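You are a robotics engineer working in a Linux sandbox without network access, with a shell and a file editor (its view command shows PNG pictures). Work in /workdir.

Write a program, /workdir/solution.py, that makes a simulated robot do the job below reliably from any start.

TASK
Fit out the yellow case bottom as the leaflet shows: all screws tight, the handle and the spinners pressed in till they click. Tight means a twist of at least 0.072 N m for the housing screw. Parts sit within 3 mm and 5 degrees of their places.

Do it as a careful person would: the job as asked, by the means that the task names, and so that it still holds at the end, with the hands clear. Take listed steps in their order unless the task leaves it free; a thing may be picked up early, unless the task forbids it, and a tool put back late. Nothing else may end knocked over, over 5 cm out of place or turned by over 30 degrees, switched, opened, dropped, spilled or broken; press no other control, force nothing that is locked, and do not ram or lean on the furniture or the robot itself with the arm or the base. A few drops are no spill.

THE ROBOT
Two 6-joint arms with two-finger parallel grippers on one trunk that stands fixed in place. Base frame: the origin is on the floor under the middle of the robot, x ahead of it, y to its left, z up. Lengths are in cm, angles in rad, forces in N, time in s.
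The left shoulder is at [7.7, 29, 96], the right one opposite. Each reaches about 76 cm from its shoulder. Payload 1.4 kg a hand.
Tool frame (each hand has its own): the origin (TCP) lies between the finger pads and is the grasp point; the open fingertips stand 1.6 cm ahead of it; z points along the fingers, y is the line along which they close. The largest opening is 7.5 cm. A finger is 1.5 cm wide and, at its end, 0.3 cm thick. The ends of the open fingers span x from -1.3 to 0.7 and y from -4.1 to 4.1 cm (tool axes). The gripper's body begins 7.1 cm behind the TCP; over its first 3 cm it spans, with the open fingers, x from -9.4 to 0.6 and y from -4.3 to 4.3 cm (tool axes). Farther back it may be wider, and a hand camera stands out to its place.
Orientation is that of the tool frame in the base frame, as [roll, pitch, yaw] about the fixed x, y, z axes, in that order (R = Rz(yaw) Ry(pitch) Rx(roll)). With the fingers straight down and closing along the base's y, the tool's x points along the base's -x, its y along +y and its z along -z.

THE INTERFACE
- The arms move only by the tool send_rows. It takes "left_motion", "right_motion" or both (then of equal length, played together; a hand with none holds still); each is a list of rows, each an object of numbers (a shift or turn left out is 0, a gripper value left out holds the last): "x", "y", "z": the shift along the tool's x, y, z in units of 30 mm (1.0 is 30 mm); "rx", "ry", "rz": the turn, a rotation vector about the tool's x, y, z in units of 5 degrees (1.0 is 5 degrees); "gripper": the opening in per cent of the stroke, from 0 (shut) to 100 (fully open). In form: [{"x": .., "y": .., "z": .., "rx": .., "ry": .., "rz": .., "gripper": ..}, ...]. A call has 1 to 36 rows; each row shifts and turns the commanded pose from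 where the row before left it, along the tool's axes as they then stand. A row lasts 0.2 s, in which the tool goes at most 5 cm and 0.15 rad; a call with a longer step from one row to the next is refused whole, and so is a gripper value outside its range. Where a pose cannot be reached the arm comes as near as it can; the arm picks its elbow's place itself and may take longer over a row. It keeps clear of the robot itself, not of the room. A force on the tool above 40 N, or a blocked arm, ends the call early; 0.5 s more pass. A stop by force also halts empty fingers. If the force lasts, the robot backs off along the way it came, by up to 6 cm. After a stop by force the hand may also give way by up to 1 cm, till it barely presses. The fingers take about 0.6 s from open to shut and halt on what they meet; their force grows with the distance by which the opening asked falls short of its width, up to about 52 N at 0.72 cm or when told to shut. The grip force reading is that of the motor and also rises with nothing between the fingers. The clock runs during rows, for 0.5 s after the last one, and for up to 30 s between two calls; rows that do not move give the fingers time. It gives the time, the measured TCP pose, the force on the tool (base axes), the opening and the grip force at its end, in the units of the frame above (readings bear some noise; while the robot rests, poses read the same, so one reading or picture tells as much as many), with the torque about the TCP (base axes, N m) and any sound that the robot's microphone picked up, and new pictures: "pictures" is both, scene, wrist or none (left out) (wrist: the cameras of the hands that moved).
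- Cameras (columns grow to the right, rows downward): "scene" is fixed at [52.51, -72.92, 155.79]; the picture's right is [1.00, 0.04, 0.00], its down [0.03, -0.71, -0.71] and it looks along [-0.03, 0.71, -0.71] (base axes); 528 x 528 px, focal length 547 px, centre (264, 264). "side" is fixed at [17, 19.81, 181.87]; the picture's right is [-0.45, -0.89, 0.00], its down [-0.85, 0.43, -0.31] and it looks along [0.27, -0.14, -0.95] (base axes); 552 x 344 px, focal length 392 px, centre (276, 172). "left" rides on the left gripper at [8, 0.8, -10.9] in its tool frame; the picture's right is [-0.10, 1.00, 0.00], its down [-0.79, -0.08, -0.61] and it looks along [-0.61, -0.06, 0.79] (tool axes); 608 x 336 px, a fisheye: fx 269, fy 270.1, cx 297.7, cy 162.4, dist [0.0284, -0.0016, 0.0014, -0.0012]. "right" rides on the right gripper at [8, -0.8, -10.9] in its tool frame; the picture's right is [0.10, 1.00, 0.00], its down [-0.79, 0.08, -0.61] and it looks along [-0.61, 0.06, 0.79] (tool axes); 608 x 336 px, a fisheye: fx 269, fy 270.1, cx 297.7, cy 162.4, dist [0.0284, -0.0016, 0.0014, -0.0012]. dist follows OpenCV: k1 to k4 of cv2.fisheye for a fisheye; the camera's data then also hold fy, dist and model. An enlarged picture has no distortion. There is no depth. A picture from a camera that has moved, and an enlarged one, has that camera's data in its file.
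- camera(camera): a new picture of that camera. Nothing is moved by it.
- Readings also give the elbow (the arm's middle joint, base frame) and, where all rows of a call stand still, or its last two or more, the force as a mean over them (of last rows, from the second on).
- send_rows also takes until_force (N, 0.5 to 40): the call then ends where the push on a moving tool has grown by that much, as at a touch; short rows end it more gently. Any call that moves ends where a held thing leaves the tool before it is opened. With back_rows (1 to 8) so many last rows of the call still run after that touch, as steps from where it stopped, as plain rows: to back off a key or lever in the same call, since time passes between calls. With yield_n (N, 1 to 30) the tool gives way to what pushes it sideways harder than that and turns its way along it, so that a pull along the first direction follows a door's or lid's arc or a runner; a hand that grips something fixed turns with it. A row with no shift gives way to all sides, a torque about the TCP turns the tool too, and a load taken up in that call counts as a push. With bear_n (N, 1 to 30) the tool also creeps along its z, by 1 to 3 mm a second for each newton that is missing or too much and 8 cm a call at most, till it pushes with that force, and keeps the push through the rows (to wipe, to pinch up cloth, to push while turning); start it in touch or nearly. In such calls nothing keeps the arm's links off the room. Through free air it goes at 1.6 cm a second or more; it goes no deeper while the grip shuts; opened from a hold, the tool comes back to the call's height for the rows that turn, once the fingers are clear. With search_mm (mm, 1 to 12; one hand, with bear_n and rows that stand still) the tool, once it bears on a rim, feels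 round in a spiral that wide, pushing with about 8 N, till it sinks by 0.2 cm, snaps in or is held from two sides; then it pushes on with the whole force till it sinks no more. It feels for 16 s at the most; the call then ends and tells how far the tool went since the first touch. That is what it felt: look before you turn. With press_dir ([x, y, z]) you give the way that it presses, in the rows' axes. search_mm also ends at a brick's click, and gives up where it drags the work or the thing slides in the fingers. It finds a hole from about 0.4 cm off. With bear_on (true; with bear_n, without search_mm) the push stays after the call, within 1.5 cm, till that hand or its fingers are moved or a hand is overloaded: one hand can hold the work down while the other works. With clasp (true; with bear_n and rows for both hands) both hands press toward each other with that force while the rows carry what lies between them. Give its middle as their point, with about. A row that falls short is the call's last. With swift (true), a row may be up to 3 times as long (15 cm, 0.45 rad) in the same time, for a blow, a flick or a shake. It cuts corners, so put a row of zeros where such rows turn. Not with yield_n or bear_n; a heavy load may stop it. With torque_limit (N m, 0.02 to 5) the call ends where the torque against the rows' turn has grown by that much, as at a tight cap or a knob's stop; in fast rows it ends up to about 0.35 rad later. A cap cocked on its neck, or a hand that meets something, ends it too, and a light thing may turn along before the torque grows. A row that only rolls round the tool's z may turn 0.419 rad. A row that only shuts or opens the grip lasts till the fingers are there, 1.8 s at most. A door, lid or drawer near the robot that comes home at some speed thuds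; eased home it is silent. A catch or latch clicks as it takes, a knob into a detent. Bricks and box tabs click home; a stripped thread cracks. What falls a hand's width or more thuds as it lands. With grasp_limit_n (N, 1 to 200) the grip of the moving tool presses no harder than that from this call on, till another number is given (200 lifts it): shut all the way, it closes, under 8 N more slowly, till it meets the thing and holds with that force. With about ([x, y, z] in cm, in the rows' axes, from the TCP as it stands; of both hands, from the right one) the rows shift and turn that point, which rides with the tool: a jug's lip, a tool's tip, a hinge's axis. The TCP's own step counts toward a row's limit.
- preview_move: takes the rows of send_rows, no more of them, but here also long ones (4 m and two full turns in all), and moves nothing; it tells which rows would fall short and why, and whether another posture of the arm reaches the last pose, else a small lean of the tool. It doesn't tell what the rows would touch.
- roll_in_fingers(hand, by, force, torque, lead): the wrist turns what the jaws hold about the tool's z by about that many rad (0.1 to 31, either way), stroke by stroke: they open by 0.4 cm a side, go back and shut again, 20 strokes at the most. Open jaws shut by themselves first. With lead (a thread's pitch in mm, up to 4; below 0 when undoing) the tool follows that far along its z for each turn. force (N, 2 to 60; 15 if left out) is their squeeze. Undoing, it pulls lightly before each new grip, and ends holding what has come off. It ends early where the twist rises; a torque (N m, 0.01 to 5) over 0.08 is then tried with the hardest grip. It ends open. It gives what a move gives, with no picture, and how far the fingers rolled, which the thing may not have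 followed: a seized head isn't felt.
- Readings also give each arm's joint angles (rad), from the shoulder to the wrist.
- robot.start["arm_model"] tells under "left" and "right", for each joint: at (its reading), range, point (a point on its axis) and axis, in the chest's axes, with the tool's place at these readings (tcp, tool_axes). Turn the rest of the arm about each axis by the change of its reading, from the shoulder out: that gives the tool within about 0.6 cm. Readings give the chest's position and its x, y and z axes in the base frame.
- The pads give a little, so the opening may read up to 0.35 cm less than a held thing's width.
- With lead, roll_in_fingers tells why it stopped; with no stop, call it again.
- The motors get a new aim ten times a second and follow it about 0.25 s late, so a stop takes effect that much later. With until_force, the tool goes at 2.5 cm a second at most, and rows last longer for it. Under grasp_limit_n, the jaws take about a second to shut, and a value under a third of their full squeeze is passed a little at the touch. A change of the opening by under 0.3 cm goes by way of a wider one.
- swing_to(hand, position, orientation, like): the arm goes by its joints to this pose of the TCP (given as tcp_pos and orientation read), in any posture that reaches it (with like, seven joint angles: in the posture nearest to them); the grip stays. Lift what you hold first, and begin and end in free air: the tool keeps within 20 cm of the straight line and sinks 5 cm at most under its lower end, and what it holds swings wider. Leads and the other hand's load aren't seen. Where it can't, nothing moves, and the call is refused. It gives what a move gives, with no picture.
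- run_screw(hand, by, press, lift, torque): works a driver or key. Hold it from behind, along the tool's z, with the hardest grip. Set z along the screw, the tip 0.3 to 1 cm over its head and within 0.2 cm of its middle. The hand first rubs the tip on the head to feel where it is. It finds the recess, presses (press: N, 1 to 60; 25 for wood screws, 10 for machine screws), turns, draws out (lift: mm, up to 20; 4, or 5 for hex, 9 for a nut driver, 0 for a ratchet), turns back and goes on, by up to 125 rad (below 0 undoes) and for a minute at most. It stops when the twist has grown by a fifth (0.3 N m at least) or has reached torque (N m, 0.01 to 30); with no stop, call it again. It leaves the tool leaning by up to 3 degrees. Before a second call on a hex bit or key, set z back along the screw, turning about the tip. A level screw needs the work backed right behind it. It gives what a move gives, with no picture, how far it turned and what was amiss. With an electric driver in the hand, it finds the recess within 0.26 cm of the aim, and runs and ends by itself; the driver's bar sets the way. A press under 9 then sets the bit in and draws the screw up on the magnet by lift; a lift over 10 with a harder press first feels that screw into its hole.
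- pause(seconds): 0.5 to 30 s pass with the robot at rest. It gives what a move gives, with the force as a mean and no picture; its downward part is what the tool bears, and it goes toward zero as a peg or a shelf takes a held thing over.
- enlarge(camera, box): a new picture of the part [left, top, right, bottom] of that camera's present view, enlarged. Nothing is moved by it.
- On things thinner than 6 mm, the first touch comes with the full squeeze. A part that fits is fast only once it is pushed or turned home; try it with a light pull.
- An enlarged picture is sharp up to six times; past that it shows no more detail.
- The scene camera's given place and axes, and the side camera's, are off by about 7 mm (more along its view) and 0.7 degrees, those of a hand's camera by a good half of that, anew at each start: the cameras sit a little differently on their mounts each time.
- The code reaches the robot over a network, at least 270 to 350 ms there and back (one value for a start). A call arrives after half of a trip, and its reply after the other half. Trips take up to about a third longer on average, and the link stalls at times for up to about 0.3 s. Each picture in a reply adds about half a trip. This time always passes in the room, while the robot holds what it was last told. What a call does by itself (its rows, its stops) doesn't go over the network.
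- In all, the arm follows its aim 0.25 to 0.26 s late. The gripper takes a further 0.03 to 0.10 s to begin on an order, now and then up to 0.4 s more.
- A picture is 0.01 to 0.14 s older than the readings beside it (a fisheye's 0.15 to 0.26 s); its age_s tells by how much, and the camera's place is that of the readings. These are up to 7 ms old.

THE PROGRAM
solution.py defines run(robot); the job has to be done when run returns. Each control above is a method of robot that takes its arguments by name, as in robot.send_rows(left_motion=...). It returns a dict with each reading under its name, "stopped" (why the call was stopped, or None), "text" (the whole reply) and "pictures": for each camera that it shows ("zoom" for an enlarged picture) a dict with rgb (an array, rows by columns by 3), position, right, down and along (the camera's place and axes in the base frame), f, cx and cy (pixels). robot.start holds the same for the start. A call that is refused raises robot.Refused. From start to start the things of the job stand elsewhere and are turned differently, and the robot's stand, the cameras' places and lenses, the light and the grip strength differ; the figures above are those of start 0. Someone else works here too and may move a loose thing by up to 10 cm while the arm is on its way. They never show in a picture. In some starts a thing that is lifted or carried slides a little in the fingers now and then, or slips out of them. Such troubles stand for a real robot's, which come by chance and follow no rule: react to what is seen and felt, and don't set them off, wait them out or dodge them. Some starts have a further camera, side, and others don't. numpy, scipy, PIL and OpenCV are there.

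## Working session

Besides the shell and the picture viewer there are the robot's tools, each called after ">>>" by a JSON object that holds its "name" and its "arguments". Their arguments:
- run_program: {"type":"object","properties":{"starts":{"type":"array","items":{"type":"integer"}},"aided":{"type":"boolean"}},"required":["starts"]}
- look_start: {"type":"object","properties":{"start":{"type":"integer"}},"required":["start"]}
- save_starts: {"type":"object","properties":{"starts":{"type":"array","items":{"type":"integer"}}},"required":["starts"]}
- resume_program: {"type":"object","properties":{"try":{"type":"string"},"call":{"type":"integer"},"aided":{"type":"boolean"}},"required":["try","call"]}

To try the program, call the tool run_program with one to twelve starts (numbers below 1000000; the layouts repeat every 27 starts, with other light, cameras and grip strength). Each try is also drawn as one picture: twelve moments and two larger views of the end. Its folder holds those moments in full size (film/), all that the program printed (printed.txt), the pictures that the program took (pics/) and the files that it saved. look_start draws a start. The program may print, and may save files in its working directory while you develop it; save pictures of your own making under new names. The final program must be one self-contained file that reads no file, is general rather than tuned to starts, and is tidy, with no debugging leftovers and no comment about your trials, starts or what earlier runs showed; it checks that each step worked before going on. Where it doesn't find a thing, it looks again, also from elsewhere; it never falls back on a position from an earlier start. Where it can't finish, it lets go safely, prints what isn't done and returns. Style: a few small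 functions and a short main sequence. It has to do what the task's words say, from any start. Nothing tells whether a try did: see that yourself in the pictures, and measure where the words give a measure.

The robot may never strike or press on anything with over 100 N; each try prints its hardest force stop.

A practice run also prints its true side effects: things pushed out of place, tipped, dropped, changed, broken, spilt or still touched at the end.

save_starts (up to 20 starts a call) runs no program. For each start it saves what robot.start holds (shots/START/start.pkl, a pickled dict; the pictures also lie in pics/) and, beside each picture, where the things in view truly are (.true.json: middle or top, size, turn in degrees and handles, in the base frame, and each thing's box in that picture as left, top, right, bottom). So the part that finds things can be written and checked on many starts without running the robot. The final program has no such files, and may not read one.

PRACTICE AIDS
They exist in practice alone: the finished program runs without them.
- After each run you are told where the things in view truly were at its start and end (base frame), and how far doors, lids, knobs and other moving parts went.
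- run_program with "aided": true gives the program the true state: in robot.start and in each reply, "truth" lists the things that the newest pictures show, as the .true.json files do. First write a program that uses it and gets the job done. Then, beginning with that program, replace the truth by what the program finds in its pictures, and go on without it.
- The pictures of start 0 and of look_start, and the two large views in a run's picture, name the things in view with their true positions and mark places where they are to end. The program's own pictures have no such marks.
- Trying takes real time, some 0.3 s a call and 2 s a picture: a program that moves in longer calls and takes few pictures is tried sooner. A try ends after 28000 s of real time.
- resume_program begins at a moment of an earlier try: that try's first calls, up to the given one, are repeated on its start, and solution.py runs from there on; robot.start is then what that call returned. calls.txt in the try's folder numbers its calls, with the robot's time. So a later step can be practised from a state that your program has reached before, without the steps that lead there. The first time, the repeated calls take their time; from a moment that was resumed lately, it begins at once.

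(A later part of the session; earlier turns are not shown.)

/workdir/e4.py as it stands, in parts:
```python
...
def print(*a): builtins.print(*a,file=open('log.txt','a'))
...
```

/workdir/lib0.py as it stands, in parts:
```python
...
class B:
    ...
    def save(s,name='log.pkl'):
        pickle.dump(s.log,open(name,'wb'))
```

View /workdir/loop122.png

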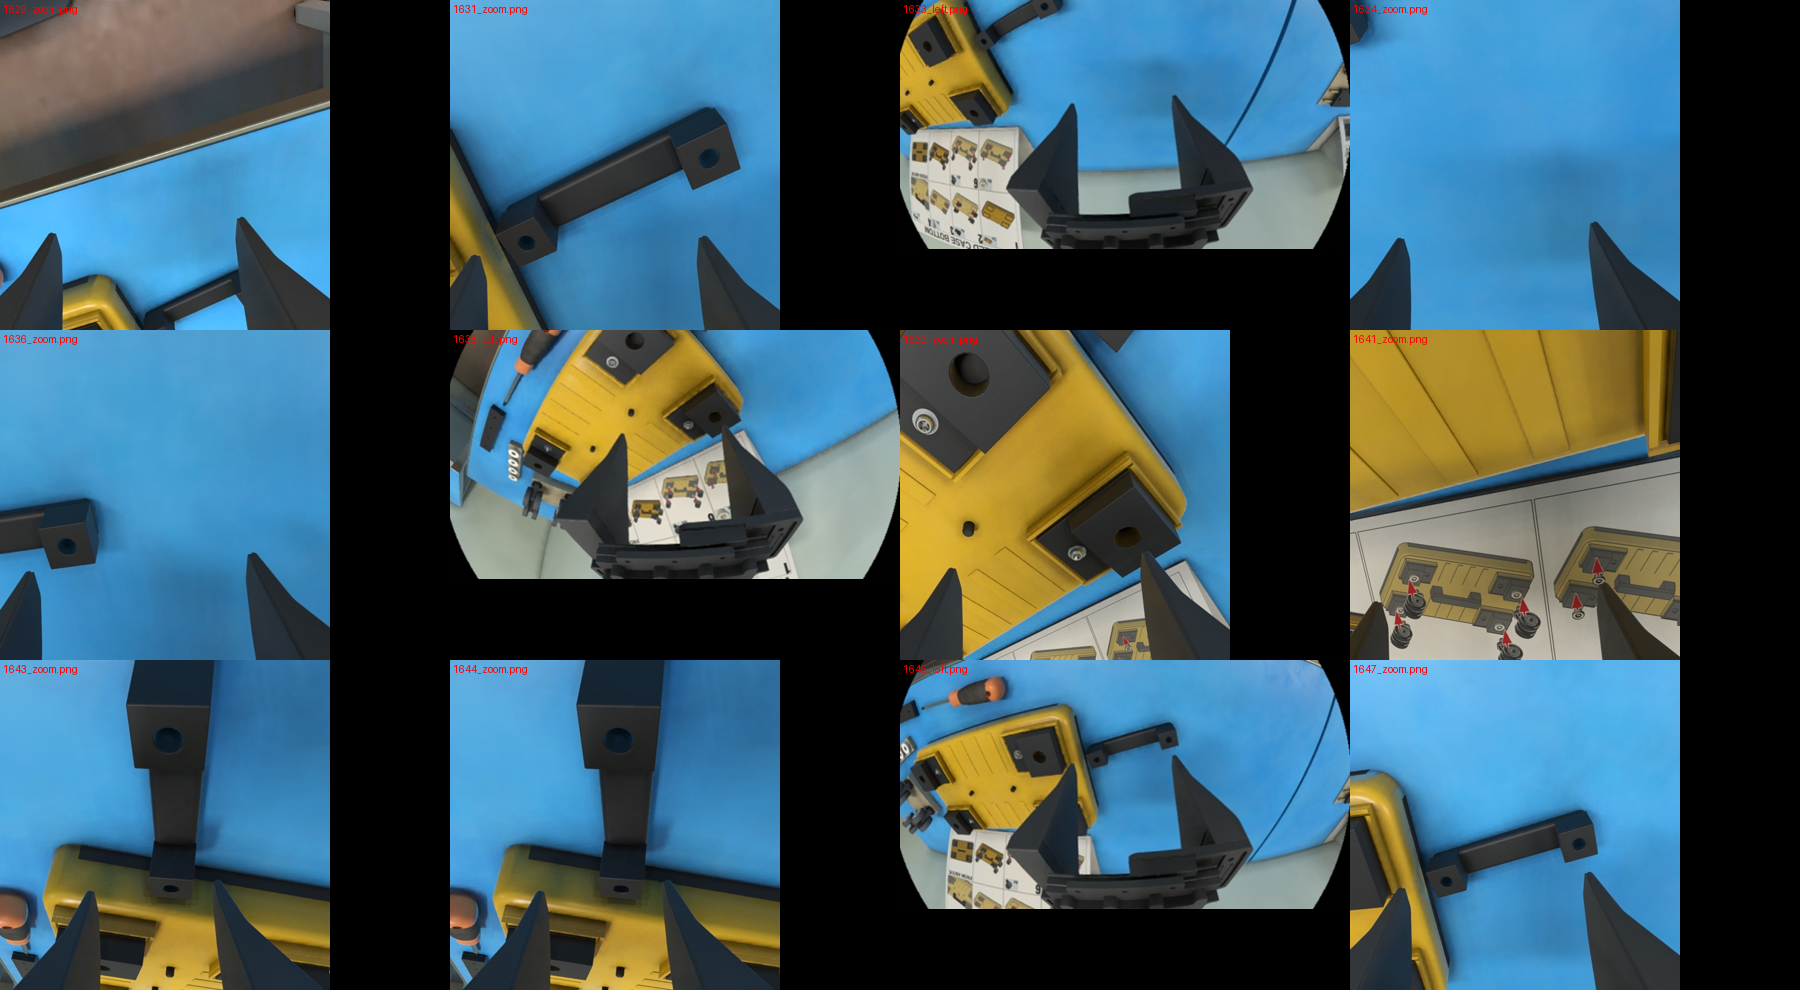

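```bash
cd /workdir; cmp final.py solution.py && echo "solution == final"; grep -nE "_guarded|open\(|imwrite|\.save\(|pickle|truth|import time" solution.py; grep -nE "^import|^from" solution.py; python3 -c "import solution; print(callable(solution.run))"; grep -n -A12 "^def rests" solution.py; grep -n -A32 "^def tighten" solution.py; grep -n "roll_in" runs/046_start160/calls.txt | cut -c1-260; diff sol_final1.py solution.py
```

```text
solution == final
8:from operator import itemgetter
10:import cv2
11:import numpy as np
12:from scipy.optimize import least_squares
13:from scipy.spatial import ConvexHull
14:from scipy.spatial.transform import Rotation
True
1028:def rests(part):
1029-    """The ways in which a part can lie on a level surface: its pose with its middle at the origin, and half its height."""
1030-    for turn in RESTS[part.name]:
1031-        T = pose(turn=np.array(turn) * DEG)
1032-        points = apply(T, part.shape.points)
1033-        yield pose(-(points.min(axis=0) + points.max(axis=0)) / 2) @ T, np.ptp(points[:, 2]) / 2
1034-
1035-
1036-def bare_places(bench, part):
1037-    """Close in front of each arm, the place on the table with the most room round it."""
1038-    picture = bench.robot.start["pictures"]["scene"]
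1039-    view, rings = View(picture, camera_pose(picture)), lathe([(radius, 0) for radius in (1, 2, 3, 4.5, 7)], sides=12)
1040-    for arm in bench.arms:
1446:def tighten(bench, screw):
1447-    """Run a screw down by strokes of the fingers, and go on with a hard pinch till they slip on it and it sinks no more."""
1448-    def at(heading, height):
1449-        return flat(*apply(housing.T, (HOLE_X, 0, FLANGE + height + max(0, rise - 0.4))), heading) @ tool
1450-    housing, (arm, tool, headings) = screw.base, best_stroke(bench, screw)
1451-    home, bias, on_head, misses = housing.T, np.zeros(3), False, 0
1452-    rise, turned, hard = screw.local[2, 3] - FLANGE, 0.0, 0.0
1453-    seen = [(turned, rise)]
1454-    while turned < 16 * TURN and misses < 6:
1455-        if not on_head:
1456-            bench.travel(arm, at(headings[0], 2.5), PINCH_OPENING)
1457-        if not on_head or turned - seen[-1][0] > (2 if hard else 3):
1458-            rise = sight_screw(bench, arm, screw, max(min(rise, -0.03), rise - PITCH * (turned - seen[-1][0]) / TURN), on_head)
1459-            screw.fitted |= turned > TURN and rise < 0.3
1460-            seen.append((turned, rise))
1461-        stuck = turned > 1.3 * TURN and np.interp(seen[-1][0] - 1.3 * TURN, *zip(*seen)) - rise < 0.03
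1462-        if stuck and hard > HARD_TURNS * TURN or hard and rise < 0.07 and gap(home, housing.T)[5] < -8 * DEG:
1463-            return arm.lift(2.5)
1464-        if not on_head:
1465-            peck(arm, at(headings[0], 0), 0.1, 0.2)
1466-        firm = hard > 0 or rise < 0.07 or stuck
1467-        angle = min(headings[0] - headings[-1], 1.05 if firm else np.inf)
1468-        homing = np.clip(1.5 * gap(housing.T, home)[:3], -1.5, 1.5) * (1, 1, 0)
1469-        on_head = turn_screw(arm, apply(housing.T, (HOLE_X, 0, FLANGE)), angle, homing - (8 if firm else 5) * UP, firm)
1470-        misses = 0 if on_head else misses + 1
1471-        gain = angle if on_head else TURN / 4 * (rise < 0 and hard > TURN)  # a head that is down and throws the pads off is tight
1472-        turned, hard = turned + gain, (hard + gain) * (firm and rise < 0.2)
1473-        if on_head:
1474-            poses = [at(heading, 0.3) for heading in np.linspace(headings[0] - angle, headings[0], 2 + int(angle / 0.12))]
1475-            on_head = turn_back(arm, flat(*bias) @ np.array(poses + [at(headings[0], 0), at(headings[0], -0.2)]))
1476-            miss = gap(arm.pose, at(headings[0], 0))[:3] * on_head
1477-            bias, on_head = np.clip(bias + 0.4 * miss * (1, 1, 0), -0.4, 0.4), on_head and np.linalg.norm(miss) < 0.45
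1478-        if not on_head:
1191c1191
<         elif not other.fitted and (other is thing or view.share_shown(other.shape, prior) > 0.05):
---
>         elif not other.fitted and (other is thing or not thing.stray and view.share_shown(other.shape, prior) > 0.05):
1614,1615c1614,1616
<     is_part, without = thing.name in HOLDS, [thing] + bench.riders(thing)
<     for T in pick_out(bench, bench.look(arm), bench.whole(thing), middle, 1, 0.72 if is_part else 0.58, without, [bench.upright(thing)]):
---
>     is_part, without = thing.name in HOLDS, [thing] + [rider for rider in bench.riders(thing) if not rider.stray]
>     least = 0.72 if is_part else 0.58 if bench.setbacks < 4 else 0.5
>     for T in pick_out(bench, bench.look(arm), bench.whole(thing), middle, 1, least, without, [bench.upright(thing)]):
1809c1810
<     for _ in range(24):
---
>     for _ in range(36):
1826c1827
<             if bench.setbacks > 12:
---
>             if bench.setbacks > 18:
1866c1867,1869
<         install(bench, "spinner", Spot(bush, flat(z=0.4), 1.8))
---
>         spinner = install(bench, "spinner", Spot(bush, flat(z=0.4), 1.8))
>         if abs(yaw_of(spinner.local)) > 5 * DEG:
>             print("This spinner clicked in while it was parked, and points another way than in the leaflet.")
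```

```bash
cd /workdir; grep -n -A3 "^RESTS" solution.py; grep -n -A10 "^HOLDS" solution.py | cut -c1-220; python3 - <<'E'
import glob, json
import numpy as np
from PIL import Image, ImageDraw
R='/workdir/runs/046_start160/pics/'
fs=sorted(glob.glob(R+'*_zoom.json'), key=lambda f:int(f.split('/')[-1].split('_')[0]))
n=int(fs[-1].split('/')[-1].split('_')[0])
fs=[f for f in fs if int(f.split('/')[-1].split('_')[0])>0.8*n]
W=Image.new('RGB',(4*300,4*300))
for r,p in enumerate([(44.2,37.6,80.0),(56.6,37.2,80.0),(56.0,18.4,80.0),(43.6,18.8,80.0)]):
    c=[]
    for f in fs:
        j=json.load(open(f)); d=np.array(p)-j['position']; z=d@j['along']
        if z<=0: continue
        u=j['cx']+j['f']*(d@j['right'])/z; v=j['cy']+j['f']*(d@j['down'])/z
        if 40<u<2*j['cx']-40 and 40<v<2*j['cy']-40: c.append((f,u,v,j['f']/z))
    for k,i in enumerate(np.linspace(0,len(c)-1,4).astype(int) if c else []):
        f,u,v,s=c[i]; h=3.5*s
        im=Image.open(f[:-5]+'.png').convert('RGB').crop((int(u-h),int(v-h),int(u+h),int(v+h))).resize((300,300))
        ImageDraw.Draw(im).text((3,3),f"{p[:2]} "+f.split('/')[-1],fill=(255,0,0)); W.paste(im,(k*300,r*300))
W.save('/workdir/screws160.png')
E
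```

```text
1012:RESTS = {"housing": [(0, 0, 0), (180, 0, 0), (0, 90, 0), (90, 0, 0), (-90, 0, 0)], "handle": [(0, 0, 0), (90, 0, 0), (180, 0, 0)],
1013-         "screw": [(0, 0, 0), (180, 0, 0), (0, 78, 0)], "bush": [(0, 0, 0), (0, 67, 0), (180, 0, 0)],
1014-         "spinner": [(0, 51, 0), (0, -99, 0), (90, 0, 0), (-90, 0, 0)]}
1015-
1000:HOLDS = {"housing": [Hold((BORE_X, 0, 1.6), 0.75, k * 90, 4.5) for k in (-1, 1)] + [Hold((1.2, 0, 1.5), 0.7, k, 5.6, 0.3) for k in (0, 180)]
1001-         + [Hold((BORE_X, -k * 1.7, 1.8), 0.6, k * 90, 4.5, 0.4) for k in (-1, 1)],
1002-         "handle": [Hold((x, 0, 2.8), 1.0, 0, 2.4, -0.1 * x) for x in (0, -1.5, -3)],
1003-         "screw": [Hold((0, 0, 0.2), 0.3, 0, 0.9)],
1004-         "bush": [Hold((0, 0, 0.2), 0.4, 0, 2.6)],
1005-         "spinner": [Hold(AXLE, 2.0, k, 5.0) for k in (-90, 90)] + [Hold((1.0, 0, 3.8), 1.5, k, 4.3) for k in (0, 180)]}
1006-ANY_HOLDS = {"housing": [AnyHold((BORE_X, 0, 1.1), (-0.1, 1.0), k, 5.6) for k in (0, 180)], "handle": [],
1007-             "screw": [AnyHold((0, 0, 0.2), pad, 0, 0.9) for pad in ((-0.1, 1.45), (0.25, 1.42))],
1008-             "bush": [AnyHold((0, 0, 0.2), (-0.1, 1.2), 0, 2.6)],
1009-             "spinner": [AnyHold(AXLE, (-0.6, 0), k, 5.0 if k % 180 else 4.3) for k in (0, 90, 180, 270)]
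1010-             + [AnyHold(AXLE, (-0.3, 1.4), k, 5.0, 0.9) for k in (90, 270)]}
```

View /workdir/screws160.png

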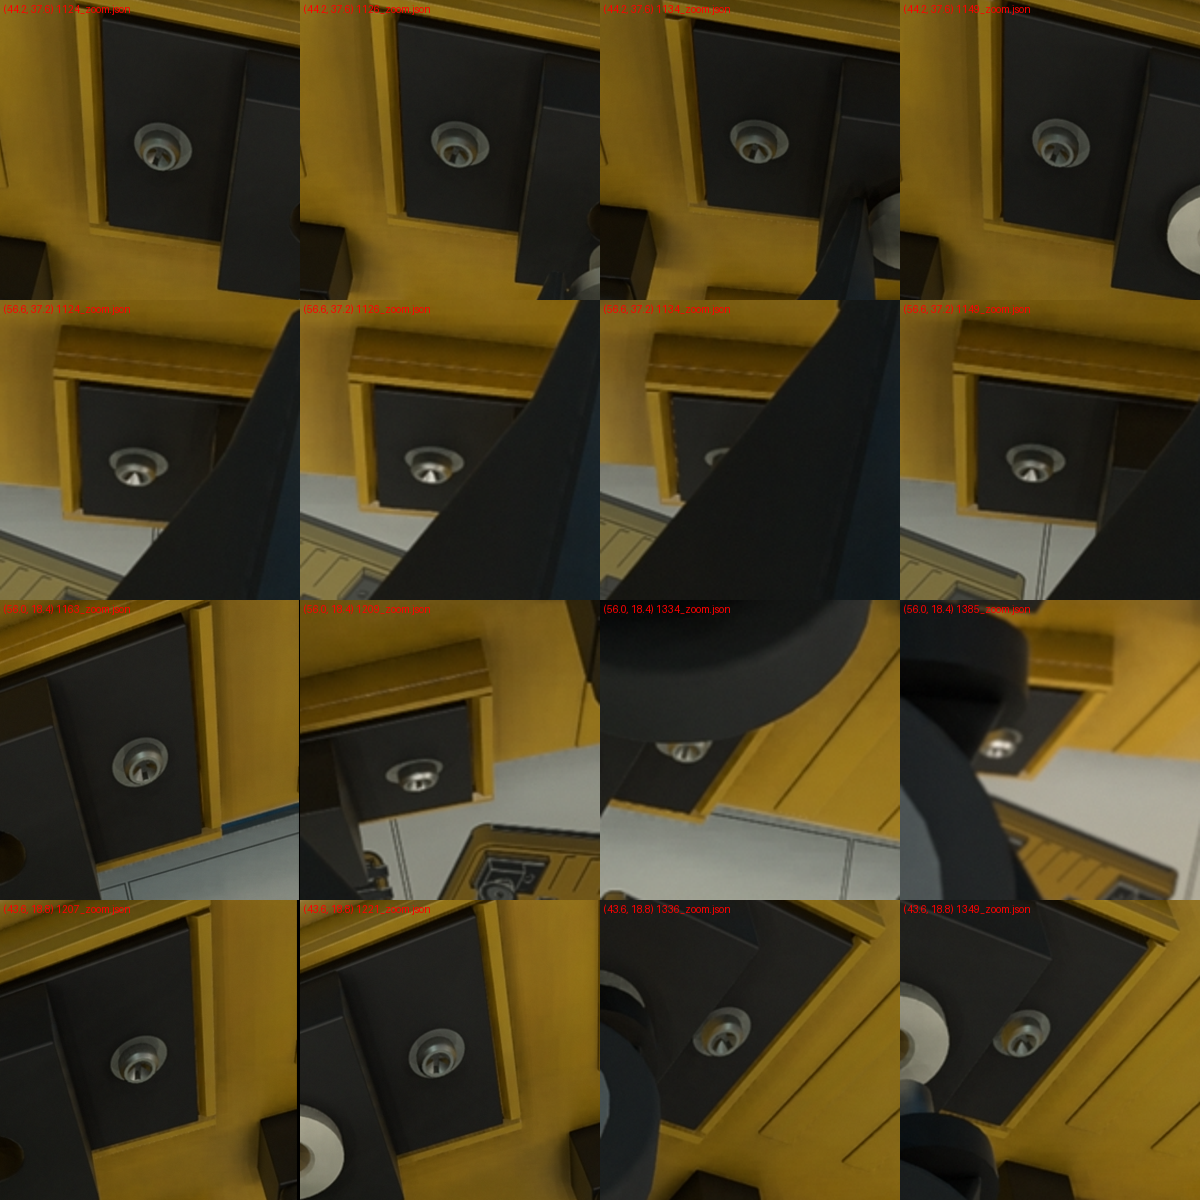

